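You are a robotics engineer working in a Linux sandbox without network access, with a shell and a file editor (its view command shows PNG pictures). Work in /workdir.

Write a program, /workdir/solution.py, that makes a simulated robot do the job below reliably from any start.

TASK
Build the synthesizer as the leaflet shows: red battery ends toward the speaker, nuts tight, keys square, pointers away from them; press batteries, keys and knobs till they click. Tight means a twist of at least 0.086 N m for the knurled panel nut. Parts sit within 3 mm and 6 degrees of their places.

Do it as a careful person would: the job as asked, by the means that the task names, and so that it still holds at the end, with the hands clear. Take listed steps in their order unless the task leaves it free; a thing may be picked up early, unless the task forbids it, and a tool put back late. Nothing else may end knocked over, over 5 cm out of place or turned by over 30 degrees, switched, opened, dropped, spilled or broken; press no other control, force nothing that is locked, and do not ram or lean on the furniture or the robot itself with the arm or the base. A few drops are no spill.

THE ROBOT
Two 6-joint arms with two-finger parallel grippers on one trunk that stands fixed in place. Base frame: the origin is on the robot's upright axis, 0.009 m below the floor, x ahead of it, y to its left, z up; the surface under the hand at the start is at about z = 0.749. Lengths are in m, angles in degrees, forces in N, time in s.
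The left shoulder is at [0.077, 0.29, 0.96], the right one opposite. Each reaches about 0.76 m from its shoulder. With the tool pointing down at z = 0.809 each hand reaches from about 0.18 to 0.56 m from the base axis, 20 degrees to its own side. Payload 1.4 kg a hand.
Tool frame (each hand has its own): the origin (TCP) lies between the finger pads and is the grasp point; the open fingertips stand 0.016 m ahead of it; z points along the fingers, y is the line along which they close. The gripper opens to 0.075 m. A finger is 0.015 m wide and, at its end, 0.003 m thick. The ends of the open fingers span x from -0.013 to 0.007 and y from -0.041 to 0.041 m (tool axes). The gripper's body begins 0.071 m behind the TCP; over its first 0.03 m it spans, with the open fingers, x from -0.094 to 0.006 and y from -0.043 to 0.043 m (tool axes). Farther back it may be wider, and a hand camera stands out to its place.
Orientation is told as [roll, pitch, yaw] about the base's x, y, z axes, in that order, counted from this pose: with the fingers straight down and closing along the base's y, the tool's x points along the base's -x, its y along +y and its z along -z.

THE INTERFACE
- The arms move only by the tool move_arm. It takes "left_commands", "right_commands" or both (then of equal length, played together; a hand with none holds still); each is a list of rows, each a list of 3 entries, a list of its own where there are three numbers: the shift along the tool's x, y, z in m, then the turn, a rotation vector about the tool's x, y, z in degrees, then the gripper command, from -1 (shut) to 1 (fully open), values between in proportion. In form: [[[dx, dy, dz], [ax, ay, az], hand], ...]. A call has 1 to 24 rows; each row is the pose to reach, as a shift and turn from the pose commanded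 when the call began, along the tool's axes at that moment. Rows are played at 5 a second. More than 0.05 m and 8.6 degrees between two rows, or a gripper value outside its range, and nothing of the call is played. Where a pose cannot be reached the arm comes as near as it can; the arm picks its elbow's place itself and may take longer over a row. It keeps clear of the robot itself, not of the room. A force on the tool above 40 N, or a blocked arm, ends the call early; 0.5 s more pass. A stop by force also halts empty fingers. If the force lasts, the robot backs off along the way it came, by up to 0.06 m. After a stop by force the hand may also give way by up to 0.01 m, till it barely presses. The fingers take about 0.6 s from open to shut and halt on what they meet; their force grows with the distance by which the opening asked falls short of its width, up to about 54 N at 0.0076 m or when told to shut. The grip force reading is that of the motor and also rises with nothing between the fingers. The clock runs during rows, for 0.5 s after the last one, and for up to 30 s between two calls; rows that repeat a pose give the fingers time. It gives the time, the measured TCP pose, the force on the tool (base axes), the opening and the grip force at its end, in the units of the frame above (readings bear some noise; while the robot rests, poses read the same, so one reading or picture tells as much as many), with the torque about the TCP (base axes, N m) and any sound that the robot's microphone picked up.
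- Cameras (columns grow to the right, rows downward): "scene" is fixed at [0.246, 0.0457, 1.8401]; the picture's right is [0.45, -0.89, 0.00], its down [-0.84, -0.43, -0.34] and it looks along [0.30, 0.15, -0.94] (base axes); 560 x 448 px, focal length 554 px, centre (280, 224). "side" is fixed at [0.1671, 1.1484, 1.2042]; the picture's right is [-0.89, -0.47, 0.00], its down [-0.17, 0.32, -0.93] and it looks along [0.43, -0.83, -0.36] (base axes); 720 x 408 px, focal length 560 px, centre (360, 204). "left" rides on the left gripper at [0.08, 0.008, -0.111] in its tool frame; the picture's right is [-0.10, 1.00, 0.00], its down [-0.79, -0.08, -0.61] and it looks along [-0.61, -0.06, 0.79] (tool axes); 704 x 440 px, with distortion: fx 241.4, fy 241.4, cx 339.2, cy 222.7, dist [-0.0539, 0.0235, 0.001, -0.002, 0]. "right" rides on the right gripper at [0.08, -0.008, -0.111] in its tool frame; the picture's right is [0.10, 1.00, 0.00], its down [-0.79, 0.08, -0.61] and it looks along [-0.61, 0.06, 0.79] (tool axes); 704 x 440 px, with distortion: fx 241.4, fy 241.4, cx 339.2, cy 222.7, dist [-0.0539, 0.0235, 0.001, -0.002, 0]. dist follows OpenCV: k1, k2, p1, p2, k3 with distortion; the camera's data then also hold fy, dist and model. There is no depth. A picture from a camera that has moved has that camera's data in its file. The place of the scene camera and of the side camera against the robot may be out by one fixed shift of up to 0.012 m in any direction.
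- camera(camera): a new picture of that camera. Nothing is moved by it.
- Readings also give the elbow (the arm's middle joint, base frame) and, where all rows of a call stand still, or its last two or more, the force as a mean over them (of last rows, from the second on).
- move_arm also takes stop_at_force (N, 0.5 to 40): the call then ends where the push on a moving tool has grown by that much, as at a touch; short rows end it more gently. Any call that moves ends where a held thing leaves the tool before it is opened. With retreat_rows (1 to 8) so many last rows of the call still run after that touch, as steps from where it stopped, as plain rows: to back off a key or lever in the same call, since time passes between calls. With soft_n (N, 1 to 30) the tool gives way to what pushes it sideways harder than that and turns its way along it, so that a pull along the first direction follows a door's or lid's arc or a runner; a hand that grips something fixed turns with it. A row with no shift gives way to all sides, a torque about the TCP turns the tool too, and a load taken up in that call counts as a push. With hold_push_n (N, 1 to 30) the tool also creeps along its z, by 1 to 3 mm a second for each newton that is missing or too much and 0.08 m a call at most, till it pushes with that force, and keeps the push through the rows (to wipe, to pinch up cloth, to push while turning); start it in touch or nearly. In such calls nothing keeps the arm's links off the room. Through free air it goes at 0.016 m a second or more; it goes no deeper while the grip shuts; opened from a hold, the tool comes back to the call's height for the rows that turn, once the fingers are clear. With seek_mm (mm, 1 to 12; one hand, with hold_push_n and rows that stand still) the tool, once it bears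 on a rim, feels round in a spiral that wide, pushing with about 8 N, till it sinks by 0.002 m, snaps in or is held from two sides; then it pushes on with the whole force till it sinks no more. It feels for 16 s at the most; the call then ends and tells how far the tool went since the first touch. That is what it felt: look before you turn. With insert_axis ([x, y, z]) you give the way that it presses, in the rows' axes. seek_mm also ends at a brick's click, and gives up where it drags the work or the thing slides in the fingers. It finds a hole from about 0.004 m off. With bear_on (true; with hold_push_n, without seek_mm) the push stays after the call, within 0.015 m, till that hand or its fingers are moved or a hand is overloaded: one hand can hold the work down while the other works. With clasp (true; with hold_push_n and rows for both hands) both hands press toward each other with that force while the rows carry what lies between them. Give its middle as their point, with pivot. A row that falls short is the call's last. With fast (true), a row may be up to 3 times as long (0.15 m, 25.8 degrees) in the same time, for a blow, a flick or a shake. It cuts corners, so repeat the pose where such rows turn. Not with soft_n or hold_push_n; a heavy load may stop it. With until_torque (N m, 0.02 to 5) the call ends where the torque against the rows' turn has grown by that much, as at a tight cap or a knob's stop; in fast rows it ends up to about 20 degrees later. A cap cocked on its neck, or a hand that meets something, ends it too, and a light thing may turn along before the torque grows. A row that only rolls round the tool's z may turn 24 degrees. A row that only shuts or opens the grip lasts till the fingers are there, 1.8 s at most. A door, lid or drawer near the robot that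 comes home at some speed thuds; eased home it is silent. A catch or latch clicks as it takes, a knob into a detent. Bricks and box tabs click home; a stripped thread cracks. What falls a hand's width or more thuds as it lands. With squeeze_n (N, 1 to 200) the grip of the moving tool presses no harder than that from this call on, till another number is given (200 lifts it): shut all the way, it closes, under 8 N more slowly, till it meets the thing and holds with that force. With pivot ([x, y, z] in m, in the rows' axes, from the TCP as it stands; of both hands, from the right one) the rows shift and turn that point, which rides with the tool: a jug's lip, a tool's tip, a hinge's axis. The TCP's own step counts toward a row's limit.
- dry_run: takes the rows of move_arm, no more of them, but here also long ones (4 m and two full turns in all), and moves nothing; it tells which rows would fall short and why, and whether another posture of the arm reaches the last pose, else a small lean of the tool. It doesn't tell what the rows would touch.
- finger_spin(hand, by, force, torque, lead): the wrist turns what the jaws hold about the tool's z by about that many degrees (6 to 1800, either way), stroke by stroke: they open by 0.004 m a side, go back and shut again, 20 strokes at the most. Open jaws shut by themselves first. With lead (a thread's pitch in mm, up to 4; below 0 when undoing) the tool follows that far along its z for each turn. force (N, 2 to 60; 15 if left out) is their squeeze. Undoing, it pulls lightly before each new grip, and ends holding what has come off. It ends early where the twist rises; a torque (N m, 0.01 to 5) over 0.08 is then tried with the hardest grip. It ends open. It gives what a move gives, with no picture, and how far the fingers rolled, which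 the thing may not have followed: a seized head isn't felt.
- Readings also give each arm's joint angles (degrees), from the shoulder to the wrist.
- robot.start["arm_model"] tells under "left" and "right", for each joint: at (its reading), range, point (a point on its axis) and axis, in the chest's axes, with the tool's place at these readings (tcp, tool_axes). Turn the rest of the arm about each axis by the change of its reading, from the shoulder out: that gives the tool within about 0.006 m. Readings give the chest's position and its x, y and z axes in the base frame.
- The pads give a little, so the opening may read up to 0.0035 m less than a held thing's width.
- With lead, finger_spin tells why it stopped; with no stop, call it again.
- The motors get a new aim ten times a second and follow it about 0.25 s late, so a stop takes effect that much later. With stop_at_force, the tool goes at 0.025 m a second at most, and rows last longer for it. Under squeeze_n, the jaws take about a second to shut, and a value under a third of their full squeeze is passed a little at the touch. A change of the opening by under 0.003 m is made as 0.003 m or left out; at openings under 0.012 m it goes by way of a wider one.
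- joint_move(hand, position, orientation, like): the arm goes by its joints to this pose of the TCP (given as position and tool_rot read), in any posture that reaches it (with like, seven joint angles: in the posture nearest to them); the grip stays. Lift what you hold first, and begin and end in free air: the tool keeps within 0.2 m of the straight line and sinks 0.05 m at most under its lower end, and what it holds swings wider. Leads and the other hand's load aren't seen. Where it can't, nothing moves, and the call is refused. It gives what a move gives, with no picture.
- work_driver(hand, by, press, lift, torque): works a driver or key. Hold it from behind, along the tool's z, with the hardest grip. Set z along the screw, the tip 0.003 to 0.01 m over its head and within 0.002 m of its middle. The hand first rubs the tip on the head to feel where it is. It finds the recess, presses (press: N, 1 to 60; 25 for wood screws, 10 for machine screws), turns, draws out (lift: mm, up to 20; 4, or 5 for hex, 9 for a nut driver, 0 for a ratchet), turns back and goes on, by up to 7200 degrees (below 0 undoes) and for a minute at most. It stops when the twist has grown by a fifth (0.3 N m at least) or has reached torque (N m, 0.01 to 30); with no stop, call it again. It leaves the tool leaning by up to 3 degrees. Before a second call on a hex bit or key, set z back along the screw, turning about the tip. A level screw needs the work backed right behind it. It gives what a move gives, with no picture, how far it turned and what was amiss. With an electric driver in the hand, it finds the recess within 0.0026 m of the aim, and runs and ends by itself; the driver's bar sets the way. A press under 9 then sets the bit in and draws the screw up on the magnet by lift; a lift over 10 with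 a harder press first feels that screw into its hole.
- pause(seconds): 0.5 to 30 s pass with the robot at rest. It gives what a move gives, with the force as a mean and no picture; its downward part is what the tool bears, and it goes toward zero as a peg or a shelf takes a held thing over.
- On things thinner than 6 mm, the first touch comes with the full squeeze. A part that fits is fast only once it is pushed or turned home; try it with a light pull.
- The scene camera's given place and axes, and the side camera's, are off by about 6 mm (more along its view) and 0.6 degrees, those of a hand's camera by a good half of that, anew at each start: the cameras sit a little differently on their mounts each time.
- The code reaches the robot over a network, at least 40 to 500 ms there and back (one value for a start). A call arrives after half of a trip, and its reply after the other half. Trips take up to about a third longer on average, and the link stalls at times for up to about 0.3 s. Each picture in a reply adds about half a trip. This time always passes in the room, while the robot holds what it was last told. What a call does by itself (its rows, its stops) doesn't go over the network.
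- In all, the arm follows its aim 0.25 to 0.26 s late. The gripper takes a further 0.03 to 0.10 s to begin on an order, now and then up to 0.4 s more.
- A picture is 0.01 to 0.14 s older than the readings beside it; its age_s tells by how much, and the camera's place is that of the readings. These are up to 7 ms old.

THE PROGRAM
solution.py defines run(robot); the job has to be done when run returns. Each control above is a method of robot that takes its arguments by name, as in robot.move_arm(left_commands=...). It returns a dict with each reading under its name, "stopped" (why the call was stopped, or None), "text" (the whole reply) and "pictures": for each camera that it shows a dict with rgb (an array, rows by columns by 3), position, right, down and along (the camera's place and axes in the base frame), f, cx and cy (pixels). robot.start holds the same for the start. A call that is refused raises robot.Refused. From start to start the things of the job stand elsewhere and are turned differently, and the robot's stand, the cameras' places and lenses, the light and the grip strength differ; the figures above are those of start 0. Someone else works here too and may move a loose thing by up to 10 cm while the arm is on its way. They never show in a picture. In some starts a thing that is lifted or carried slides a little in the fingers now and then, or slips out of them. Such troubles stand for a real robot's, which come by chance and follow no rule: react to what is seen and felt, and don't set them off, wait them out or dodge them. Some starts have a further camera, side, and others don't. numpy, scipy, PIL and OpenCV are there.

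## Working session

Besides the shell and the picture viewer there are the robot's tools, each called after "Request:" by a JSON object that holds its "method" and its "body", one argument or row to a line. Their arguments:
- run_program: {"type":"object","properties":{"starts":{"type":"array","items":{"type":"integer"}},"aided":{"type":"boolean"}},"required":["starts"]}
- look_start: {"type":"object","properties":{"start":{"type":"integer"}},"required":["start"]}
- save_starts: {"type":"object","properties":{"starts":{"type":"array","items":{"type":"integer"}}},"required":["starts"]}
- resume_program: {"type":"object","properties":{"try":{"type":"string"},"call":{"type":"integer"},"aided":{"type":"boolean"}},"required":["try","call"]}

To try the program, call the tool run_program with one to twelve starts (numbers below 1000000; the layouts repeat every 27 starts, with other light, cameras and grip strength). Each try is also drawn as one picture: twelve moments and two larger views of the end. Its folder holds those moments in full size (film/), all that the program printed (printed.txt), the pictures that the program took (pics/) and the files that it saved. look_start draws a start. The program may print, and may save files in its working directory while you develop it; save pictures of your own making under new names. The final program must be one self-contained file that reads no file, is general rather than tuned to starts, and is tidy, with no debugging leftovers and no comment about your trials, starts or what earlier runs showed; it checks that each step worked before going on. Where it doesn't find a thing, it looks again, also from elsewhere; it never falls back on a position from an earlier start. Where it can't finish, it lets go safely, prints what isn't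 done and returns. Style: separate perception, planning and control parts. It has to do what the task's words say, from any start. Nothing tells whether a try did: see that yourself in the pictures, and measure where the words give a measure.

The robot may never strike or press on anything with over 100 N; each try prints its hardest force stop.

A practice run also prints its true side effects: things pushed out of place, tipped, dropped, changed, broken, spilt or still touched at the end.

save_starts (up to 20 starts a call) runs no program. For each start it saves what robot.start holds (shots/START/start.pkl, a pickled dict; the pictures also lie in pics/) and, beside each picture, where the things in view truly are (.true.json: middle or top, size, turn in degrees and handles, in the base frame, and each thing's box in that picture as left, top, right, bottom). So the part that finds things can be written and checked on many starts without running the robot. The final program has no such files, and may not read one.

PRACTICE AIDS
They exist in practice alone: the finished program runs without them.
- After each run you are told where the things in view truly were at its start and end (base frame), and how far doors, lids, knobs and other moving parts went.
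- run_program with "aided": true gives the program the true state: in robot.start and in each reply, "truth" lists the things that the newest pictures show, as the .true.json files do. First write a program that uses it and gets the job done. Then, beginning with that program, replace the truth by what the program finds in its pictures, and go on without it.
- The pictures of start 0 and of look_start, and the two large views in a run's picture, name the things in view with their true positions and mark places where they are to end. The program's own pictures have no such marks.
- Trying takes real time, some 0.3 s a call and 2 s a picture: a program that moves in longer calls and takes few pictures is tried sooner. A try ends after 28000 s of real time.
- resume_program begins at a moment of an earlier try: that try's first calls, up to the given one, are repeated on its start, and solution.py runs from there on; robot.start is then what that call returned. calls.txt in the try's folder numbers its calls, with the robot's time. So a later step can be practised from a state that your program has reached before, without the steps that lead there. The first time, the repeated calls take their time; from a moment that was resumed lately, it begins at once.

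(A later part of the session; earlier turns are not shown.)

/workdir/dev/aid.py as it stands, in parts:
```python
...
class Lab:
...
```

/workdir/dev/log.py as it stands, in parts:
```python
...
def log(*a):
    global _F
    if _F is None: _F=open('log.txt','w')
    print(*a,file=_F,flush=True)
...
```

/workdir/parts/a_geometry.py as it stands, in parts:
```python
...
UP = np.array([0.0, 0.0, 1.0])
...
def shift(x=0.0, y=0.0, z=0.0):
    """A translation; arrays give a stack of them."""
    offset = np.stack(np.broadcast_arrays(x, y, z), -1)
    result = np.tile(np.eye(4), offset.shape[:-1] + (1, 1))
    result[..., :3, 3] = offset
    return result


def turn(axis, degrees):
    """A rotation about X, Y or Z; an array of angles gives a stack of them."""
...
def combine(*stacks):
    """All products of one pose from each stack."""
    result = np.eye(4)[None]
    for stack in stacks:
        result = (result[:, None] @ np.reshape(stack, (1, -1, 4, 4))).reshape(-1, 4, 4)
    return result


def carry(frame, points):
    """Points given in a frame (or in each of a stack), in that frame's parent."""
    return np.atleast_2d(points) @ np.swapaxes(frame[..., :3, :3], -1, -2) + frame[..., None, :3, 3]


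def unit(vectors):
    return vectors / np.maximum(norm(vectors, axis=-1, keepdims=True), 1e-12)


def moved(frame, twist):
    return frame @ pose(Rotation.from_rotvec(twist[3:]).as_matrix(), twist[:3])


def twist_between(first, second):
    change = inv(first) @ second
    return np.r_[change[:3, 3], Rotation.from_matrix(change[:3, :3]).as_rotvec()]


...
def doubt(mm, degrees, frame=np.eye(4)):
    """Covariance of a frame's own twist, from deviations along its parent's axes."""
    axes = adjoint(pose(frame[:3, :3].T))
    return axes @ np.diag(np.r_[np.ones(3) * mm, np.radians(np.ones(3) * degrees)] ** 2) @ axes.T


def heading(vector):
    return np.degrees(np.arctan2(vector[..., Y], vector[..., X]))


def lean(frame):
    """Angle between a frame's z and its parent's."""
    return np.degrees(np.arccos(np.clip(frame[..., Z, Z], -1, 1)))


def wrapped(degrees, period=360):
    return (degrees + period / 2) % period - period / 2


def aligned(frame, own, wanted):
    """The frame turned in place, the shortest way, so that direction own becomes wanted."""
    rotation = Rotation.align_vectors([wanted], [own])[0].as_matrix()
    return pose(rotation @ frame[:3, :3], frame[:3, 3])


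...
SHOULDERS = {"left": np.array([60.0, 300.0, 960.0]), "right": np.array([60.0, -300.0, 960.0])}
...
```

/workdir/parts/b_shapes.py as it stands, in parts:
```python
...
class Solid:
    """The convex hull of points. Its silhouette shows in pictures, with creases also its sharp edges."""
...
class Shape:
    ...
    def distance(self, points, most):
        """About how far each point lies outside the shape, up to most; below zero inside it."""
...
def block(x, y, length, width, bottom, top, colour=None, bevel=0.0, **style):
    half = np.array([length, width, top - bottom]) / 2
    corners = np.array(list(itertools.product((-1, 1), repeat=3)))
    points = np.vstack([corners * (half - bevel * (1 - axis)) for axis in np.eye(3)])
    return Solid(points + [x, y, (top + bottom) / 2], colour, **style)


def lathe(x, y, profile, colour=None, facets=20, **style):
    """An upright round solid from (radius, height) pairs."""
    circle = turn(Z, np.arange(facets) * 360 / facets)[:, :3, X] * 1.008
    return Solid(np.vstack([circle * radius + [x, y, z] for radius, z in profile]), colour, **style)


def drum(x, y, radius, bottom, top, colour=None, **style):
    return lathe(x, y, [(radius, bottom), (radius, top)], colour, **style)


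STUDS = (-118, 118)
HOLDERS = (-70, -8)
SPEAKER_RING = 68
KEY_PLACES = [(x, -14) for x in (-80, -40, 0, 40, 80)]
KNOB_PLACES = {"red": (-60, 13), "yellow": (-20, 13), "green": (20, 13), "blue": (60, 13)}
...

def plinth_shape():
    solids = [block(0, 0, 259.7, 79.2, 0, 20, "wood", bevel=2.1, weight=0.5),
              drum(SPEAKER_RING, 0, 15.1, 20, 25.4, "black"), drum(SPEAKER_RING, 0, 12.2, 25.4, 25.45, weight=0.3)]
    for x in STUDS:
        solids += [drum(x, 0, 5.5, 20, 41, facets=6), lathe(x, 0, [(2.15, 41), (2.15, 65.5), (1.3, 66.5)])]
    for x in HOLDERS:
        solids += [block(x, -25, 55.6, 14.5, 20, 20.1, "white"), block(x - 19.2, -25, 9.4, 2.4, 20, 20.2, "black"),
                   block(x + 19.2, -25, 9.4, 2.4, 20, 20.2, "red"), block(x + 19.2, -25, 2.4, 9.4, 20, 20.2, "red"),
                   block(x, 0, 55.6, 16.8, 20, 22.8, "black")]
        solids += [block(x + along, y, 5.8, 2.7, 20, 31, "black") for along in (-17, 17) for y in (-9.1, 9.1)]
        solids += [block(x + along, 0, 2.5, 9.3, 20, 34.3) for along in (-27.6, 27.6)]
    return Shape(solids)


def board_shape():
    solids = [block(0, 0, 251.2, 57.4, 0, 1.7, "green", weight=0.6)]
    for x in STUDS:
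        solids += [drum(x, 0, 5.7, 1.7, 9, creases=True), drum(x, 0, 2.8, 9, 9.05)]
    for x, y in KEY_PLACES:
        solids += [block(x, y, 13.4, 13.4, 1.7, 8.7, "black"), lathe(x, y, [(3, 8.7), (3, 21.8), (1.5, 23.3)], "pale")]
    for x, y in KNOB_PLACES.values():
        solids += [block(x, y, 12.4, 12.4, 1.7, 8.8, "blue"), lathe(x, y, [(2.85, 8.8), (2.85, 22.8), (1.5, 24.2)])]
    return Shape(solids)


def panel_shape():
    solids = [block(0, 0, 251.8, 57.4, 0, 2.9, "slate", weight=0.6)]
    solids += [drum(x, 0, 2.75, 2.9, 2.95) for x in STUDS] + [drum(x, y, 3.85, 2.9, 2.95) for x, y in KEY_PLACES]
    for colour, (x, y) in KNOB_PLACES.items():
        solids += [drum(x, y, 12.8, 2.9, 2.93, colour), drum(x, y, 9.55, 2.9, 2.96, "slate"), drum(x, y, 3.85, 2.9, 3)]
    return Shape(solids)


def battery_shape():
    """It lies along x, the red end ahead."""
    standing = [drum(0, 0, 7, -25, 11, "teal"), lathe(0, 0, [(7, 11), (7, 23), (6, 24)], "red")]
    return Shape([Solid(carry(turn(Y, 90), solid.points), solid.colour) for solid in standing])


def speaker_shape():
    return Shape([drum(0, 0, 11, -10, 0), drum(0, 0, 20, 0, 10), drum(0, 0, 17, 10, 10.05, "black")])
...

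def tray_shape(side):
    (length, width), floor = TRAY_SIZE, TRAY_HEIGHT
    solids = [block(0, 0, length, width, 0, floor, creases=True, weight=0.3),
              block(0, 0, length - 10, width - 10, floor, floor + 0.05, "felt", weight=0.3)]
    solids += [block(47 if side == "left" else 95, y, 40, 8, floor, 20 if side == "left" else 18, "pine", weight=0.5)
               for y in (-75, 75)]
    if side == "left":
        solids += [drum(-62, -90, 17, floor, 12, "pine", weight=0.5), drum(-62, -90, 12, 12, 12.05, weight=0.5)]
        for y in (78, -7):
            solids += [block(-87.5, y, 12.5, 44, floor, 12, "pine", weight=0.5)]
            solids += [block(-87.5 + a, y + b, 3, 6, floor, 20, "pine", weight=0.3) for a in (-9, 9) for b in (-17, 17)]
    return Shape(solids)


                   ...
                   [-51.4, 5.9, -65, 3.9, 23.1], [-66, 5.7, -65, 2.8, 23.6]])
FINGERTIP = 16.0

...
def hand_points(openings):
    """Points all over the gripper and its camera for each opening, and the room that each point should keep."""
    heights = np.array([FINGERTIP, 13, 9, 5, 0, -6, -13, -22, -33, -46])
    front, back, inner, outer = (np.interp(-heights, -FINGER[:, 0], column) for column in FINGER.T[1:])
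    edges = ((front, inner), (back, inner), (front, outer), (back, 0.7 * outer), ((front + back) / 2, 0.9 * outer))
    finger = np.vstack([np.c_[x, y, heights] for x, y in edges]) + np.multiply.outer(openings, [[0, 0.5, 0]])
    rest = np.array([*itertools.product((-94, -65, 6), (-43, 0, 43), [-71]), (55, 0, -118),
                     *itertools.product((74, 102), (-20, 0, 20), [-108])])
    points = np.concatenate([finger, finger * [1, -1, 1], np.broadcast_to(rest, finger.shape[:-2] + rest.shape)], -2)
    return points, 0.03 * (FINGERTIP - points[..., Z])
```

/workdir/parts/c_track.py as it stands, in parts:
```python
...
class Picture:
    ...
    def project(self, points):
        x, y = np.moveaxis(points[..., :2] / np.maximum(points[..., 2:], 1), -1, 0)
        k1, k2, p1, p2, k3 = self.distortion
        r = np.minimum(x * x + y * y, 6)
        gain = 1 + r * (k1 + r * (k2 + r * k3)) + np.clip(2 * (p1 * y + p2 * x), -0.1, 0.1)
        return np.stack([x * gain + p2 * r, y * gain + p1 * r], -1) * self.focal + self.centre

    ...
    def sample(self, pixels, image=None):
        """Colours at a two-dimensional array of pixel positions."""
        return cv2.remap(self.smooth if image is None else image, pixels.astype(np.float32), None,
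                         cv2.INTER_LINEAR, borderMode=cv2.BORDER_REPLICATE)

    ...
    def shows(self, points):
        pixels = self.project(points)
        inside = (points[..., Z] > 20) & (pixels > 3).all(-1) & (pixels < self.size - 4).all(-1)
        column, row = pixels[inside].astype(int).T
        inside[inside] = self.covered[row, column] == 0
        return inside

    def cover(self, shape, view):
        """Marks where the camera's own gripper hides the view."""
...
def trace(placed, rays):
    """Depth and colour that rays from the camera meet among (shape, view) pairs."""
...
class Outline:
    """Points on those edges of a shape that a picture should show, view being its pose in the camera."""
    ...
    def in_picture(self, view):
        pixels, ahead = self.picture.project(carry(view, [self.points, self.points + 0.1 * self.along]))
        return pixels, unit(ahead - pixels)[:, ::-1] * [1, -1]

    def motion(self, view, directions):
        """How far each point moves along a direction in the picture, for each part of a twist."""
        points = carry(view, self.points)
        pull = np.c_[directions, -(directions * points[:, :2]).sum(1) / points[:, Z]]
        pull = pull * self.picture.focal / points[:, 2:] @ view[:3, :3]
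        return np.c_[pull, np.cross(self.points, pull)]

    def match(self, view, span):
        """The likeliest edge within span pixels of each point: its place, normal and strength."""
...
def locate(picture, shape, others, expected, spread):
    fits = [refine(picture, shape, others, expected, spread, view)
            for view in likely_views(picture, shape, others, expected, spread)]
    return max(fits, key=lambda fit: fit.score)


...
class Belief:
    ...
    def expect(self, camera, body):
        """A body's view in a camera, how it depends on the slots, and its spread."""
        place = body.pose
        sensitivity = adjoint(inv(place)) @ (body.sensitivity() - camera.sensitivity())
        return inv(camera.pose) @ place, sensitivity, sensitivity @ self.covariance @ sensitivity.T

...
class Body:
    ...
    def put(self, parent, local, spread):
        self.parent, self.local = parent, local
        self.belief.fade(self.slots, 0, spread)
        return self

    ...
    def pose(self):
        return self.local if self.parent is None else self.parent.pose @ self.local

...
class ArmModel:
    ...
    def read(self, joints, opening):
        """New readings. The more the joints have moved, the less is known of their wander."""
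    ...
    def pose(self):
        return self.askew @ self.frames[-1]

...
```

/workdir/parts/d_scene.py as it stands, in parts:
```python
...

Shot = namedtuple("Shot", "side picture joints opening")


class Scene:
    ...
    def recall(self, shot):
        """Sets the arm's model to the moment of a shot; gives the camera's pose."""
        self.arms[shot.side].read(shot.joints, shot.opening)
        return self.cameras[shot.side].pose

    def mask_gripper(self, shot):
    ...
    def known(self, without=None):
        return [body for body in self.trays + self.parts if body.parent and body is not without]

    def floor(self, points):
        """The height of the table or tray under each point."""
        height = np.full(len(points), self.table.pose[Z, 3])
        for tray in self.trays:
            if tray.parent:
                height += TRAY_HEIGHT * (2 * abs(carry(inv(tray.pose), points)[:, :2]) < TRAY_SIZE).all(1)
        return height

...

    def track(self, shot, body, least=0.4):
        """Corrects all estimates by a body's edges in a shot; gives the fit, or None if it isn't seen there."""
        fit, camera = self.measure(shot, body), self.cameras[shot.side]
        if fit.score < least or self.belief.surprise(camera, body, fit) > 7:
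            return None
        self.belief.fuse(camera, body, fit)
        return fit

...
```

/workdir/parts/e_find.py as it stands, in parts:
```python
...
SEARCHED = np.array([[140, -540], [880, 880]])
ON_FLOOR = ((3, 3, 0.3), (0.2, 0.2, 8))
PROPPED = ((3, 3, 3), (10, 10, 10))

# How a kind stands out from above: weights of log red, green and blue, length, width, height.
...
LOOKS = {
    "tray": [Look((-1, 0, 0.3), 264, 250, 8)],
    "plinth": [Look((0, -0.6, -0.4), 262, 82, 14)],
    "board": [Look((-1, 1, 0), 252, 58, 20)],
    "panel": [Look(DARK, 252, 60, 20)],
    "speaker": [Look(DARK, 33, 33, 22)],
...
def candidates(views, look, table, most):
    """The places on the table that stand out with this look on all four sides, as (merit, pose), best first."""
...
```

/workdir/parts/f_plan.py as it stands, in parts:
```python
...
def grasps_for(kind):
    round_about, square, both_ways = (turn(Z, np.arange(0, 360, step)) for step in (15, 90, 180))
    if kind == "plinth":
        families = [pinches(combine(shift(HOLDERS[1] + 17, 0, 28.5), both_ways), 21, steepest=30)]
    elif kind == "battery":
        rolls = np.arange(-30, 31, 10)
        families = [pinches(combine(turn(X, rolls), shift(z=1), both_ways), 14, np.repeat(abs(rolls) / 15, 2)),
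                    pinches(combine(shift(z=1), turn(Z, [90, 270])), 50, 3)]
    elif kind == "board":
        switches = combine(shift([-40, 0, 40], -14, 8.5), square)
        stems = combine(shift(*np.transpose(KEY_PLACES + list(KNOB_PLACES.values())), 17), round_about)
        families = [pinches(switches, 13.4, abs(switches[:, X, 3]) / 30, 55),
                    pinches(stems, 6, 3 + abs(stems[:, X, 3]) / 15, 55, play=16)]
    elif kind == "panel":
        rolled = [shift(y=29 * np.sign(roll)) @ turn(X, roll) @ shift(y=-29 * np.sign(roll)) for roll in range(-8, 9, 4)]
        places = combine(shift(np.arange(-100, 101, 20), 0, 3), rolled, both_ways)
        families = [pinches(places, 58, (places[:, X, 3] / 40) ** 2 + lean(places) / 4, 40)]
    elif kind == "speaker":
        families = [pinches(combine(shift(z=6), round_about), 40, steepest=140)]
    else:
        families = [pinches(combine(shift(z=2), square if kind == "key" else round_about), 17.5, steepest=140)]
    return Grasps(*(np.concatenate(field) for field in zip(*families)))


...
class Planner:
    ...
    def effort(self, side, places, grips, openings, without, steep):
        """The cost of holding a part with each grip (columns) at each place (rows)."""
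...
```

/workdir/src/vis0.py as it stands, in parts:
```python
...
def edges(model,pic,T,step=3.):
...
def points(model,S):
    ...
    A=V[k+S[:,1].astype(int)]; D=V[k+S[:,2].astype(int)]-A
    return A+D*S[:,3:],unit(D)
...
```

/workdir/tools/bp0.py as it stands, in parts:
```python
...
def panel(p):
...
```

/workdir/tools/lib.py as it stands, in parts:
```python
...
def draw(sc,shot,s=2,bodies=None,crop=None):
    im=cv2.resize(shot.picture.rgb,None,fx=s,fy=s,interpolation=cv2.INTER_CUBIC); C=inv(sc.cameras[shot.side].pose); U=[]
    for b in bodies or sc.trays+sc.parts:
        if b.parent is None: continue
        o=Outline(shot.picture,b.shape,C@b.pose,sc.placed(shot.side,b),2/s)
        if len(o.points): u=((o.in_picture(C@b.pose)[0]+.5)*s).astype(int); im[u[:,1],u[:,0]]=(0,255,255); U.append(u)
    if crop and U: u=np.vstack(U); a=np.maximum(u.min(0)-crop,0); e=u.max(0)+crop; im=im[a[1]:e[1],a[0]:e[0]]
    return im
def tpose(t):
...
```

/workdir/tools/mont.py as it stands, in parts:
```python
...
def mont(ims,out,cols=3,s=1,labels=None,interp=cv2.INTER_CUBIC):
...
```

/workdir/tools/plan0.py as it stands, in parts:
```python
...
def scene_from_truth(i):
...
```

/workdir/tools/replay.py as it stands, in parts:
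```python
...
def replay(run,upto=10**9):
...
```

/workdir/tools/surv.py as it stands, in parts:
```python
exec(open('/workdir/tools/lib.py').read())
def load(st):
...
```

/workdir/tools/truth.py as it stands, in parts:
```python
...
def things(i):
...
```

View /workdir/v/a.png

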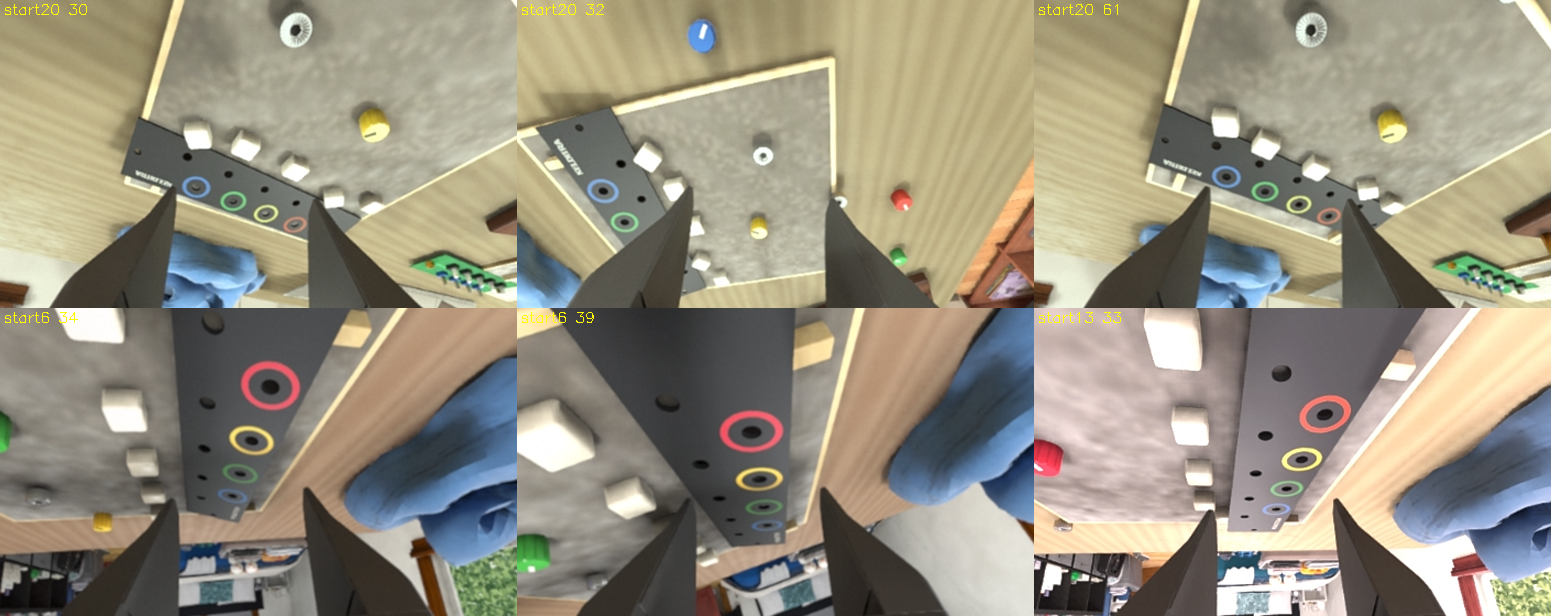

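```bash
cd /workdir
sed -i 's|(places\[:, X, 3\] / 40) \*\* 2 + lean(places) / 4, 40)|(places[:, X, 3] / 55) ** 2 + lean(places) / 4, 50)|' parts/f_plan.py
cat > /tmp/p1.py <<'EOF'
__name__='x'; exec(open('/workdir/tools/plan0.py').read())
for i in (6,9,11,13,16,17,20,22,14,26,4,0):
    sc=scene_from_truth(i); pl=Planner(sc); b=sc.panel; g=grasps_for('panel'); T0=b.local; out=[]
    for keys in (1,0):
      if not keys:
        for k in sc.keys: k.parent=None
      for D in (np.eye(4)[None],combine(shift([-40,40],-12)),combine(shift([-40,40],-10),turn(Z,[-10,10]))):
        best=[]
        for d in D:
            b.local=T0@d
            for h in SHOULDERS:
                c=pl.effort(h,b.pose,g.grips,g.opening,None,45)[0]+g.cost; k=c.argmin(); G=g.grips[k]
                best.append((c[k],f'{c[k]:5.1f}{h[0]} x{(G@[0,0,12,1])[0]:4.0f} t{180-lean(G):2.0f} r{np.degrees(abs(G[2,1])):.0f}'))
        out.append(min(best)[1])
    print(f'{i:2d}',' | '.join(out))
EOF
python /tmp/p1.py
```

```text
 6  44.1l x -80 t50 r8 |   4.9l x -60 t50 r4 |   2.0l x -40 t45 r0 |  44.1l x -80 t50 r8 |   4.9l x -60 t50 r4 |   2.0l x -40 t45 r0
 9  38.4r x  20 t36 r8 |   5.9r x 100 t 9 r8 |   1.4r x  20 t30 r0 |  38.4r x  20 t36 r8 |   5.9r x 100 t 9 r8 |   1.4r x  20 t30 r0
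11   5.9l x -80 t50 r4 |   3.3l x -40 t45 r4 |   1.8l x -20 t45 r0 |   5.9l x -80 t50 r4 |   3.3l x -40 t45 r4 |   1.8l x -20 t45 r0
13   7.3l x-100 t50 r4 |   3.4l x -20 t40 r4 |   1.6l x -20 t45 r0 |   7.3l x-100 t50 r4 |   3.4l x -20 t40 r4 |   1.6l x -20 t45 r0
16  38.4r x  20 t36 r8 |   5.6l x -80 t50 r4 |   1.4r x  20 t30 r0 |  38.4r x  20 t36 r8 |   5.6l x -80 t50 r4 |   1.4r x  20 t30 r0
17   4.4r x  40 t50 r4 |   2.4r x  20 t45 r0 |   1.3r x  -0 t45 r0 |   4.4r x  40 t50 r4 |   2.4r x  20 t45 r0 |   1.3r x  -0 t45 r0
20   infl x-100 t50 r8 |   6.8l x-100 t41 r8 |   2.5l x -40 t45 r0 |   infl x-100 t50 r8 |   6.8l x-100 t41 r8 |   2.5l x -40 t45 r0
22  15.3r x  60 t 8 r8 |   2.1r x  -0 t20 r4 |   1.1r x  -0 t25 r0 |  15.3r x  60 t 8 r8 |   2.1r x  -0 t20 r4 |   1.1r x  -0 t25 r0
14   1.4l x -20 t45 r0 |   0.9l x   0 t35 r0 |   0.8l x   0 t30 r0 |   1.4l x -20 t45 r0 |   0.9l x   0 t35 r0 |   0.8l x   0 t30 r0
26   1.5r x  20 t45 r0 |   1.0r x  -0 t35 r0 |   0.7r x  -0 t30 r0 |   1.5r x  20 t45 r0 |   1.0r x  -0 t35 r0 |   0.7r x  -0 t30 r0
 4   0.4r x  -0 t20 r0 |   0.2r x  -0 t10 r0 |   0.2r x  -0 t10 r0 |   0.4r x  -0 t20 r0 |   0.2r x  -0 t10 r0 |   0.2r x  -0 t10 r0
 0   1.5r x  20 t30 r0 |   0.9r x  -0 t20 r0 |   0.7r x  -0 t30 r0 |   1.5r x  20 t30 r0 |   0.9r x  -0 t20 r0 |   0.7r x  -0 t30 r0
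```

```bash
cd /workdir
cat > tools/tune.py <<'EOF'
from scipy.spatial import cKDTree
def tune(items,par,sd,rounds=6):
    """items: [picture, view, key]; build(par,key)->Shape ; free view per item"""
    names=[k for k in par if sd.get(k,1.5)>0]; p0=dict(par)
    for it in range(rounds):
        span=(3,2.5,2,2,1.5,1.5,1.5,1.5)[it]; sh={k:build(par,k) for k in {i[2] for i in items}}
        dv={k:np.array([(points_of({**par,n:par[n]+.01},k)-sh[k].points)/.01 for n in names]) for k in sh}
        H=np.diag([1/sd.get(n,1.5)**2 for n in names]); g=H@[p0[n]-par[n] for n in names]; back=[]; sc=[]
        for I in items:
            pic,view,k=I; S=sh[k]; o=Outline(pic,S,view,[],1.5)
            if not o.usable: continue
            a,d=S.edges[:,0],S.edges[:,1]-S.edges[:,0]; t=(((o.points[:,None]-a)*d).sum(2)/(d*d).sum(1)).clip(0,1); e=norm(a+t[...,None]*d-o.points[:,None],axis=2).argmin(1); t=t[np.arange(len(e)),e][:,None]
            iv=cKDTree(S.points).query(S.edges[e])[1]; D=dv[k][:,iv[:,0]]*(1-t)+dv[k][:,iv[:,1]]*t
            f,nr,st=o.match(view,span); M=o.motion(view,nr); miss=((f-pic.project(carry(view,o.points)))*nr).sum(1); J=(D*M[:,:3]).sum(2).T
            w=2*st/(1+(miss/(.4*span))**2)**2; A=inv(M.T*w@M+inv(doubt(3,2))); B=M.T*w@J; c=M.T*w@miss
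            H+=J.T*w@J-B.T@A@B; g+=J.T*w@miss-B.T@A@c; back.append((I,A,B,c)); sc.append((st*np.exp(-.8*miss**2)).mean())
        dp=np.linalg.solve(H,g)
        for I,A,B,c in back: I[1]=moved(I[1],A@(c-B@dp))
        for n,x in zip(names,dp): par[n]+=x
        if it in(0,rounds-1): print('score',np.mean(sc).round(3),len(sc))
    print(' '.join(f'{n}={par[n]:.1f}'+('?' if s>.35 else '') for n,s in zip(names,np.sqrt(np.diag(inv(H)))) if '#' not in n))
class _Pts:
    def __init__(s,points,colour=None,**k): s.points=np.array(points,float); s.colour=colour
def build(p,k): return Shape(solids(p,k))
def points_of(p,k):
    global Solid
    old=Solid; Solid=_Pts
    try: return np.vstack([s.points for s in solids(p,k)])
    finally: Solid=old
def show(I,par,s=3):
    pic,view,k=I; im=cv2.resize(pic.rgb,None,fx=s,fy=s,interpolation=cv2.INTER_CUBIC); o=Outline(pic,build(par,k),view,[],2/s); u=((o.in_picture(view)[0]+.5)*s).astype(int); im[u[:,1],u[:,0]]=(0,255,255); return im
EOF
cat > tools/stack.py <<'EOF'
PAR=dict(L=259.7,W=79.2,bot=0,top=20,bev=2.1,ringx=68,ringr=15.1,ringi=12.2,ringz=25.4,sor=5.5,soz=41,str=2.15,stz=66.5,h0=-70,h1=-8,laby=-25,clipz=31,conz=34.3,hz=22.8,
 bz=43,bL=251.2,bW=57.4,bt=1.7,bur=5.7,buz=9,ky=-14,ny=13,sw=13.4,swz=8.7,kr=3,kz=23.3,pw=12.4,pz_=8.8,nr=2.85,nz=24.2,pz=53,pL=251.8,pW=57.4,pt=2.9,hr=3.85,ro=12.8,ri=9.55,
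 az=30.5,ar=7,a0=-25,a1=11,a2=24,sz=30,sr=20,sf=17,s0=0,s1=10,s2=10.05,
 Kz=63,Kw=18,Kt=16,Kh=13,Nz=63,Nr=8.9,Nt=8.9,Nh=16,pw2=2.7,py0=1,py1=8.4,Uz=66,Ur=8.3,Uh=9,Ub=2.6)
def solids(p,key):
    globals().update({'_'+k:v for k,v in p.items() if '#' not in k}); run,what=key
    o=lambda n:p.setdefault(f'{n}#{run}',0.)
    S=[block(0,0,_L,_W,_bot,_top,'wood',bevel=_bev,weight=.5),drum(_ringx,0,_ringr,20,_ringz,'black'),drum(_ringx,0,_ringi,_ringz,_ringz+.05,weight=.3)]
    for x in STUDS: S+=[drum(x,0,_sor,20,_soz,facets=6),lathe(x,0,[(_str,_soz),(_str,_stz-1),(1.3,_stz)])]
    for x in (_h0,_h1):
        S+=[block(x,_laby,55.6,14.5,20,20.1,'white'),block(x-19.2,_laby,9.4,2.4,20,20.2,'black'),block(x+19.2,_laby,9.4,2.4,20,20.2,'red'),block(x+19.2,_laby,2.4,9.4,20,20.2,'red'),block(x,0,55.6,16.8,20,_hz,'black')]
        S+=[block(x+a,y,5.8,2.7,20,_clipz,'black') for a in(-17,17) for y in(-9.1,9.1)]+[block(x+a,0,2.5,9.3,20,_conz) for a in(-27.6,27.6)]
    for c,x in (('a',_h0),('A',_h1)):
        if c in what: S+=[Solid(carry(shift(x+o(c),0,_az)@turn(Y,90),s.points),s.colour) for s in (drum(0,0,_ar,_a0,_a1,'teal'),lathe(0,0,[(_ar,_a1),(_ar,_a2-1),(_ar-1,_a2)],'red'))]
    if 's' in what: x,y=_ringx+o('sx'),o('sy'); S+=[drum(x,y,11,20,_sz),drum(x,y,_sr,_sz+_s0,_sz+_s1),drum(x,y,_sf,_sz+_s1,_sz+_s1+.05,'black')]
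    bx,by=o('bx'),o('by')
    if 'b' in what:
        z=_bz; S+=[block(bx,by,_bL,_bW,z,z+_bt,'green',weight=.6)]
        for x in STUDS: S+=[drum(x+bx,by,_bur,z+_bt,z+_buz,creases=True)]
        for x,_ in KEY_PLACES: S+=[block(x+bx,_ky+by,_sw,_sw,z+_bt,z+_swz,'black'),lathe(x+bx,_ky+by,[(_kr,z+_swz),(_kr,z+_kz-1.5),(1.5,z+_kz)],'pale')]
        for x,_ in KNOB_PLACES.values(): S+=[block(x+bx,_ny+by,_pw,_pw,z+_bt,z+_pz_,'blue'),lathe(x+bx,_ny+by,[(_nr,z+_pz_),(_nr,z+_nz-1.4),(1.5,z+_nz)])]
    if 'p' in what:
        px,py,z=o('px'),o('py'),_pz+_pt; S+=[block(px,py,_pL,_pW,_pz,z,'slate',weight=.6)]+[drum(x+px,_ky+py,_hr,z,z+.05) for x,_ in KEY_PLACES]
        for c,(x,_) in KNOB_PLACES.items(): S+=[drum(x+px,_ny+py,_ro,z,z+.03,c),drum(x+px,_ny+py,_ri,z,z+.06,'slate'),drum(x+px,_ny+py,_hr,z,z+.1)]
    for i,(x,_) in enumerate(KEY_PLACES):
        if str(i) in what: z=_Kz-6.5; S+=[Solid(np.vstack([block(x+bx,_ky+by,_Kw,_Kw,z,z+2,bevel=.6).points,block(x+bx,_ky+by,_Kt,_Kt,z+_Kh-2,z+_Kh,bevel=.6).points]),'white')]
    for i,(c,(x,_)) in enumerate(KNOB_PLACES.items()):
        if str(5+i) in what: z=_Nz-8; S+=[lathe(x+bx,_ny+by,[(_Nr,z),(_Nt,z+_Nh)],c),block(x+bx,_ny+by+(_py0+_py1)/2,_pw2,_py1-_py0,z+_Nh,z+_Nh+.1,'black' if c=='yellow' else 'white',weight=2)]
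    for c,x,z in (('u',118,_Uz),('v',-118,_Uz),('U',118,p.get('Ut',0)),('V',-118,p.get('Ut',0))):
        if c in what: z+=6.5; S+=[drum(x,0,5,z-13,z-_Uh),drum(x,0,_Ur,z-_Uh,z,creases=True),drum(x,0,_Ub,z,z+.05)]
    return S
EOF
cat > /tmp/t1.py <<'EOF'
for f in ('replay','tune','stack'): exec(open(f'/workdir/tools/{f}.py').read())
dev('log','aid','e3'); log=lambda *a:None; items=[]; old=Lab.look
def look(s,h,bodies,f=False):
    sh=old(s,h,bodies,f); sc=s.sc; P=sc.plinth; C=inv(sc.cameras[h].pose); load=s.arms[h].load
    what=''.join(c for c,b in zip('aAsbp25u',[*sc.batteries,sc.speaker,sc.board,sc.panel,sc.keys[0],sc.knobs[0],sc.nuts[0]]) if b.parent is P)
    if s.robot.n>232: what=what.replace('u','')
    if load and load is not P:
        if load.kind in('board','panel'): return sh
        sh.picture.cover(load.shape,C@load.pose)
    if norm((C@P.pose)[:3,3])<330 and Outline(sh.picture,P.shape,C@P.pose,[],2).share>.3: items.append([sh.picture,C@P.pose,(run,what)])
    return sh
Lab.look=look
for run in ('013_start5','009_start24'): replay(run)
par=dict(PAR)
for I in items: solids(par,I[2])
tune(items,par,{'top':0,'s1':0,'s2':0,'bz':3,'pz':3,'sz':3,'Kz':3,'Nz':3,**{k:.5 for k in par if '#' in k}},8)
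pickle.dump(par,open('v/stackpar.pkl','wb'))
k=[i for i,I in enumerate(items) if I[2][1] in('aAs','aAsb')]+[len(items)//2]; mont([show(items[i],par,2)[:620,250:1150] for i in k[:3]+k[-1:]],'v/a.png',2)
EOF
time python /tmp/t1.py
```

```text
score 0.466 64
score 0.566 64
L=260.1 W=79.5 bot=3.2 bev=2.0 ringx=68.2 ringr=14.8 ringi=12.5 ringz=23.5 sor=5.4 soz=42.5 str=2.5 stz=66.9 h0=-70.2 h1=-8.1 laby=-25.0 clipz=31.4 conz=34.3 hz=22.2 bz=45.5 bL=252.2 bW=57.7 bt=0.9 bur=6.5 buz=8.7? ky=-13.8 ny=13.2 sw=13.8 swz=7.9 kr=3.0 kz=22.5 pw=12.6 pz_=7.5 nr=2.5 nz=23.5 pz=54.5 pL=251.3 pW=57.7 pt=2.3 hr=4.1 ro=12.8 ri=9.4 az=30.5 ar=7.2 a0=-25.3 a1=12.5 a2=23.7 sz=30.5? sr=20.3 sf=17.7 s0=1.8? Kz=66.1 Kw=17.0 Kt=16.2 Kh=13.2 Nz=64.6 Nr=8.9 Nt=8.3 Nh=17.5 pw2=3.1 py0=-0.3 py1=8.3 Uz=67.0 Ur=8.2 Uh=8.4? Ub=2.3
real	1m31.445s
user	1m22.714s
sys	0m8.477s
```

```bash
cd /workdir && python - <<'EOF'
p='parts/b_shapes.py'; s=open(p).read()
a=s.index('def plinth_shape'); b=s.index('def tray_shape')
s=s[:a]+'''def plinth_shape():
    solids = [block(0, 0, 260, 79.5, 0.5, 18, "wood", bevel=2, weight=0.5),
              drum(SPEAKER_RING, 0, 14.9, 18, 22.3, "black"), drum(SPEAKER_RING, 0, 12.4, 22.3, 22.35, weight=0.3)]
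    for x in STUDS:
        solids += [drum(x, 0, 5.4, 18, 41.5, facets=6), lathe(x, 0, [(2.35, 41.5), (2.35, 64.3), (1.3, 65.3)])]
    for x in HOLDERS:
        solids += [block(x, -25, 55.6, 14.5, 18, 18.1, "white"), block(x - 19.2, -25, 9.4, 2.4, 18, 18.2, "black"),
                   block(x + 19.2, -25, 9.4, 2.4, 18, 18.2, "red"), block(x + 19.2, -25, 2.4, 9.4, 18, 18.2, "red"),
                   block(x, 0, 55.6, 16.8, 18, 20.4, "black")]
        solids += [block(x + along, y, 5.8, 2.7, 18, 29.3, "black") for along in (-17, 17) for y in (-9.1, 9.1)]
        solids += [block(x + along, 0, 2.5, 9.3, 18, 32.3) for along in (-27.6, 27.6)]
    return Shape(solids)


def board_shape():
    solids = [block(0, 0, 251.8, 57.6, 0, 1.8, "green", weight=0.6)]
    for x in STUDS:
        solids += [drum(x, 0, 5.9, 1.8, 9.3, creases=True), drum(x, 0, 2.8, 9.3, 9.35)]
    for x, y in KEY_PLACES:
        solids += [block(x, y, 13.6, 13.6, 1.8, 9, "black"), lathe(x, y, [(3, 9), (3, 22.1), (1.5, 23.6)], "pale")]
    for x, y in KNOB_PLACES.values():
        solids += [block(x, y, 12.5, 12.5, 1.8, 8.8, "blue"), lathe(x, y, [(2.75, 8.8), (2.75, 23), (1.5, 24.4)])]
    return Shape(solids)


def panel_shape():
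    solids = [block(0, 0, 251.7, 57.6, 0, 3, "slate", weight=0.6)]
    solids += [drum(x, 0, 2.75, 3, 3.05) for x in STUDS] + [drum(x, y, 3.95, 3, 3.05) for x, y in KEY_PLACES]
    for colour, (x, y) in KNOB_PLACES.items():
        solids += [drum(x, y, 12.8, 3, 3.03, colour), drum(x, y, 9.5, 3, 3.06, "slate"), drum(x, y, 3.95, 3, 3.1)]
    return Shape(solids)


def battery_shape():
    """It lies along x, the red end ahead."""
    standing = [drum(0, 0, 7.1, -25, 12.3, "teal"), lathe(0, 0, [(7.1, 12.3), (7.1, 22.8), (6, 23.8)], "red")]
    return Shape([Solid(carry(turn(Y, 90), solid.points), solid.colour) for solid in standing])


def speaker_shape():
    return Shape([drum(0, 0, 11, -10, 1), drum(0, 0, 20, 1, 10), drum(0, 0, 17.5, 10, 10.05, "black")])


def nut_shape():
    return Shape([drum(0, 0, 5, -6.5, -2.2), drum(0, 0, 8.2, -2.2, 6.5, creases=True), drum(0, 0, 2.4, 6.5, 6.55)])


def key_shape():
    lower, upper = block(0, 0, 17.5, 17.5, -6.5, -4.5, bevel=0.6), block(0, 0, 16.2, 16.2, 4.5, 6.5, bevel=0.6)
    return Shape([Solid(np.vstack([lower.points, upper.points]), "white")])


def knob_shape(colour):
    """The body, and on it the pointer along y."""
    return Shape([lathe(0, 0, [(8.9, -8), (8.5, 8.3)], colour),
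                  block(0, 4.4, 3, 7.8, 8.3, 8.4, "black" if colour == "yellow" else "white", weight=2)])


'''+s[b:]
s=s.replace("FINGERTIP = 16.0","FINGERTIP = 14.5").replace("[FINGERTIP, 13, 9, 5,","[FINGERTIP, 12, 9, 5,")
open(p,'w').write(s)

p='parts/d_scene.py'; s=open(p).read()
a=s.index('    def floor'); b=s.index('    def track(self')
s=s[:a]+'''    def floor(self, points, without=None):
        """The height of the topmost known surface at each point of the table."""
        points = np.c_[points[:, :2], np.full(len(points), self.table.pose[Z, 3])]
        above = points.mean(0) + 1e5 * UP
        depth, _ = trace(self.placed(shift(*above), without), points - above)
        return points[:, Z] + 1e5 * (1 - np.minimum(depth, 1))

    def placed(self, camera, without):
        """The shapes around, with their views in a camera."""
        return [(body.shape, inv(camera) @ body.pose) for body in self.known(without)]

    def measure(self, shot, body):
        camera = self.cameras[shot.side]
        expected, _, spread = self.belief.expect(camera, body)
        return locate(shot.picture, body.shape, self.placed(camera.pose, body), expected, spread)

'''+s[b:]
s=s.replace('''Shot = namedtuple("Shot", "side picture joints opening")
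''','''Shot = namedtuple("Shot", "side picture joints opening")
View = namedtuple("View", "picture camera")
''').replace('''gives the camera's pose."""''','''gives the picture with the camera's pose."""''').replace("        return self.cameras[shot.side].pose\n","        return View(shot.picture, self.cameras[shot.side].pose)\n")
s=s.replace('''    def track(self, shot, body, least=0.4):''','''    def track(self, shot, body, least=0.42, share=0.0):''').replace("if fit.score < least or self","if fit.score < least or fit.share < share or self")
open(p,'w').write(s)

p='parts/e_find.py'; s=open(p).read()
s=s.replace('''ON_FLOOR = ((3, 3, 0.3), (0.2, 0.2, 8))
PROPPED = ((3, 3, 3), (10, 10, 10))
''','''ON_FLOOR = ((3, 3, 0.4), (0.3, 0.3, 12))
PROPPED = ((3, 3, 3), (10, 10, 12))
LONG_KINDS = ("tray", "plinth", "board", "panel")
''')
s+='''

def resting_ways(kind):
    """The ways in which a small part may rest: orientation, deviations, and how much less likely it is."""
    headings, halves = turn(Z, np.arange(0, 360, 45)), turn(Z, np.arange(0, 180, 30))
    upright = turn(Z, [0, 30, 60] if kind == "key" else [0])
    if kind == "battery":
        ways = [(combine(turn(Z, [0, 180]), shift(6)), PROPPED, 0)]
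    elif kind == "speaker":
        ways = [(upright, ON_FLOOR, 0), (upright, PROPPED, 0.03), (combine(headings, turn(Y, 45)), PROPPED, 0.03),
                (combine(turn(Y, 180)), ON_FLOOR, 0.15)]
    else:
        ways = [(upright, ON_FLOOR, 0), (combine(headings if kind == "nut" else halves, turn(Y, 90)), ON_FLOOR, 0.02),
                (combine(headings, turn(Y, 30), turn(Z, [0, 45] if kind == "key" else 0)), PROPPED, 0.06)]
        ways += [(combine(turn(Y, 180)), ON_FLOOR, 0.1)] * (kind == "nut")
    return [(rest, deviations, handicap) for rests, deviations, handicap in ways for rest in rests]


Sighting = namedtuple("Sighting", "score place spread")


class Finder:
    """Tries shapes at the candidate places and keeps what fits the pictures best."""

    def __init__(self, scene):
        self.scene = scene
        self.mistaken = []

    def long_thing(self, body, shots, rise=0):
        """Finds a tray, the plinth, the board or the panel, even before the arm's errors are known."""
        scene, trials = self.scene, []
        body.parent = None
        for shot in shots:
            found = candidates([scene.recall(shot)], LOOKS[body.kind][0], shift(z=rise) @ scene.table.pose, 3)
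            trials += [(merit, shot, inv(scene.table.pose) @ place) for merit, place in found]
        height, spread = {"board": (14, doubt((10, 10, 7), (7, 5, 3))), "panel": (14, doubt((10, 10, 7), (6, 2, 3)))}.get(
            body.kind, (0, doubt((12, 12, 0), (0, 0, 3))))
        rivals = [tray.local[:3, 3] for tray in scene.trays if tray.parent and body.kind == "tray"]
        best = (0.5, None, None)
        for _, shot, place in sorted(trials, key=lambda trial: -trial[0])[:10]:
            for local in combine(place, shift(z=height), turn(Z, [0, 90, -90] if body.kind == "tray" else [0, 180])):
                if body.kind == "tray" and (local[X, X] < 0.7 or any(norm(local[:3, 3] - r) < 200 for r in rivals)):
                    continue
                scene.recall(shot)
                fit = scene.measure(shot, body.put(scene.table, local, spread))
                best = max(best, (fit.score - 0.5 * max(0.45 - fit.share, 0), shot, local), key=lambda trial: trial[0])
        body.parent = None
        if best[1]:
            scene.recall(best[1])
            scene.track(best[1], body.put(scene.table, best[2], spread))
        return bool(best[1])

    def examine(self, part, shape, views, place, spread):
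        """Fits one guess to each of the views in turn."""
        scores, slack = [], doubt(0.5, 0.2)
        for picture, camera in views:
            expected = inv(camera) @ place
            fit = locate(picture, shape, self.scene.placed(camera, part), expected, spread + slack)
            scores.append(fit.score)
            if np.mean(scores) < 0.25:
                break
            if fit.score > 0.25:
                gain = spread @ inv(np.eye(6) + fit.information @ (spread + slack))
                place = moved(place, gain @ (fit.information @ twist_between(expected, fit.view) + fit.pull))
                spread = spread - gain @ fit.information @ spread
        return Sighting(sum(scores) / max(len(views), 1), place, (spread + spread.T) / 2)

    def identify(self, part, views, spot):
        """How well a small part fits near a spot, resting in the likeliest way."""
        around = carry(spot, 9 * np.array([[0, 0, 1], [1, 0, 1], [-1, 0, 1], [0, 1, 1], [0, -1, 1]]))
        views = [view for view in views if view.picture.shows(carry(inv(view.camera), around)).all()]
        views = sorted(views, key=lambda view: norm(view.camera[:3, 3] - spot[:3, 3]))[:3]
        shape = Shape(part.shape.solids[:1]) if part.kind == "knob" else part.shape
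        floors = self.scene.floor(around, part)
        uneven = np.ptp(floors) > 2
        best = Sighting(0, spot, None)
        for rest, deviations, handicap in resting_ways(part.kind):
            if deviations is PROPPED and not uneven and part.shape.radius < 15:
                continue
            for floor in (floors.min(), floors.max()) if uneven and deviations is ON_FLOOR else [floors.min()]:
                place = spot @ rest
                place[Z, 3] = floor - carry(rest, shape.points)[:, Z].min()
                trial = self.examine(part, shape, views, place, doubt(*deviations, place))
                best = max(best, trial._replace(score=trial.score - handicap), key=lambda sighting: sighting.score)
        return best._replace(place=self.oriented(part, views, best.place))

    def oriented(self, part, views, place):
        """Settles what the outline leaves open: which end has the bore, and where the pointer is."""
        if part.kind == "battery":
            return aligned(shift(*place[:3, 3]) @ turn(Z, heading(place[:3, X])), place[:3, X] * [1, 1, 0], place[:3, X])
        if part.kind in ("key", "knob"):
            flipped, end = place @ turn(X, 180), part.shape.points[:, Z].max()
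            if self.bore(views, place, end) - self.bore(views, flipped, end) > 0.6 * place[Z, Z]:
                place = flipped
        if part.kind == "knob":
            channel = 1 if part.name == "red knob" else 0
            stripe = sum(weight * np.log(colours[..., channel] + 20).mean(0)
                         for weight, colours in self.circles(views, place, (3.5, 5, 6.5), 8.4))
            place = place @ turn(Z, 5 * np.argmax(stripe * (-1 if part.name == "yellow knob" else 1)))
        return place

    @staticmethod
    def circles(views, place, radii, height):
        """For each view of a part's top face: how squarely it is seen, and its colours along circles."""
        points = np.multiply.outer(radii, turn(Z, np.arange(0, 360, 5))[:, :3, Y]) + height * UP
        for picture, camera in views:
            facing = unit(carry(inv(place), camera[:3, 3])[0] - height * UP)[Z]
            if facing > 0.2:
                yield facing, picture.sample(picture.project(carry(inv(camera) @ place, points)))

    def bore(self, views, place, height):
        """Above zero where the top face is dark in its middle, below zero where it is plain."""
        return sum(weight * np.clip(np.diff(np.log(np.median(colours.max(2), axis=1) + 10))[0] - 0.3, -0.3, 0.6)
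                   for weight, colours in self.circles(views, place, (1.6, 6), height))

    def small_parts(self, parts, views, near=None, rise=0):
        """Finds parts that are all alike; with near, the one that was last seen there. Gives their scores."""
        scene, part, spots = self.scene, parts[0], []
        for each in parts:
            each.parent = None
        taken = [body for body in scene.known() if body.kind not in LONG_KINDS]
        for look in LOOKS[part.name]:
            spots += candidates(views, look, shift(z=rise) @ scene.table.pose, 8 + 2 * len(parts))
        sightings, tried = [], []
        for merit, spot in sorted(spots, key=lambda s: self.straying(s[1], near) - s[0]):
            if len(tried) == len(parts) + 3 * len(LOOKS[part.name]):
                break
            centre = spot[:3, 3] + 12 * UP
            if any(body.shape.distance(carry(inv(body.pose), centre), 9)[0] < 4 for body in taken):
                continue
            if all(norm(centre - other) > 7 for other in tried):
                tried.append(centre)
                sighting = self.identify(part, views, spot)
                sightings.append((sighting.score + 0.3 * merit - self.straying(spot, near), merit, sighting))
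        return sorted(sightings, key=lambda s: -s[0])

    def straying(self, place, near):
        return 0 if near is None else min(norm(place[:2, 3] - near[:2]) / 200, 0.2)
'''
open(p,'w').write(s)
p='tools/lib.py'; s=open(p).read(); s=s.replace("sc.placed(shot.side,b)","sc.placed(inv(C),b)"); open(p,'w').write(s)
EOF
cat > tools/find0.py <<'EOF'
exec(open('/workdir/tools/surv.py').read())
def err(b,st,T=None):
    T=b.pose if T is None else T; c=[t for t in truth.things(st%27) if b.name in t['name']]
    if not c: return None,None
    t=min(c,key=lambda t:norm(tpose(t)[:2,3]-T[:2,3])); return T[:3,3]-tpose(t)[:3,3],t
def big(st):
    sc,shots=load(st); F=Finder(sc); L=[s for s in shots if s.side=='left']; R=[s for s in shots if s.side=='right']; out=[]
    def through(b,S):
        n=0
        for s in sorted(S,key=lambda s:norm(sc.recall(s).camera[:3,3]-b.pose[:3,3])):
            sc.recall(s); n+=sc.track(s,b,.47,.25) is not None
        return n
    for b,S in ((sc.plinth,L),(sc.board,L),(sc.trays[0],L[:5]),(sc.panel,R),(sc.trays[1],R[:4])):
        t0=time.time(); ok=F.long_thing(b,S); n=ok and (through(b,L),through(b,R)); e,t=err(b,st)
        out.append(f'{b.kind} {n} {time.time()-t0:.1f}s '+(f"{e[:2].round(0)} {wrapped(heading(b.pose[:,0])-t['yaw']):.0f}" if t else f'{b.pose[:2,3].round()} {heading(b.pose[:,0]):.0f}'))
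    print(st,' | '.join(out),sc.panel.local[2,3].round(1),lean(sc.panel.pose).round(1)); return sc,shots,F
if __name__=='__main__':
    for st in map(int,sys.argv[1:]): big(st)
EOF
python tools/find0.py 28 33 36 & python tools/find0.py 39 49 53; wait
```

```text
39 plinth False 1.6s [ 29. -83.] 62 | board (5, 2) 1.7s [6. 1.] -0 | tray False 0.8s [728. 298.] -6 | panel (2, 4) 1.4s [5. 1.] 0 | tray (1, 2) 0.8s [ 441. -233.] -15 18.4 1.8
49 plinth False 1.6s [81. 15.] -161 | board (4, 0) 1.6s [-9. -1.] -0 | tray (7, 2) 0.9s [686. 338.] -27 | panel (2, 4) 1.3s [-9.  4.] 1 | tray (3, 4) 0.7s [ 544. -214.] -15 18.9 2.4
53 plinth (4, 3) 1.9s [-6.  3.] -0 | board False 1.5s [-458. -362.] -67 | tray (4, 1) 0.8s [658. 471.] -17 | panel (2, 5) 1.5s [-5.  3.] -0 | tray (3, 5) 0.8s [526. -81.] -13 17.7 2.2
28 plinth (3, 3) 1.8s [-6. -4.] -0 | board (5, 1) 1.5s [-10.  -3.] -0 | tray (6, 0) 0.8s [575. 453.] -13 | panel (2, 5) 1.4s [-11.  -4.] -0 | tray (4, 6) 0.7s [ 468. -103.] -11 18.3 1.7
33 plinth (5, 3) 1.8s [4. 1.] 1 | board (4, 1) 1.6s [1. 0.] 1 | tray (4, 0) 0.8s [482. 579.] 6 | panel (4, 5) 1.3s [3. 3.] 1 | tray (5, 6) 0.9s [567.  18.] 8 18.7 2.3
36 plinth (3, 2) 1.8s [2. 6.] 0 | board (5, 2) 1.5s [-3.  8.] 1 | tray (4, 3) 0.9s [571. 394.] 1 | panel (2, 5) 1.5s [1. 9.] 1 | tray (3, 4) 0.8s [ 540. -176.] -2 18.8 2.1
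```

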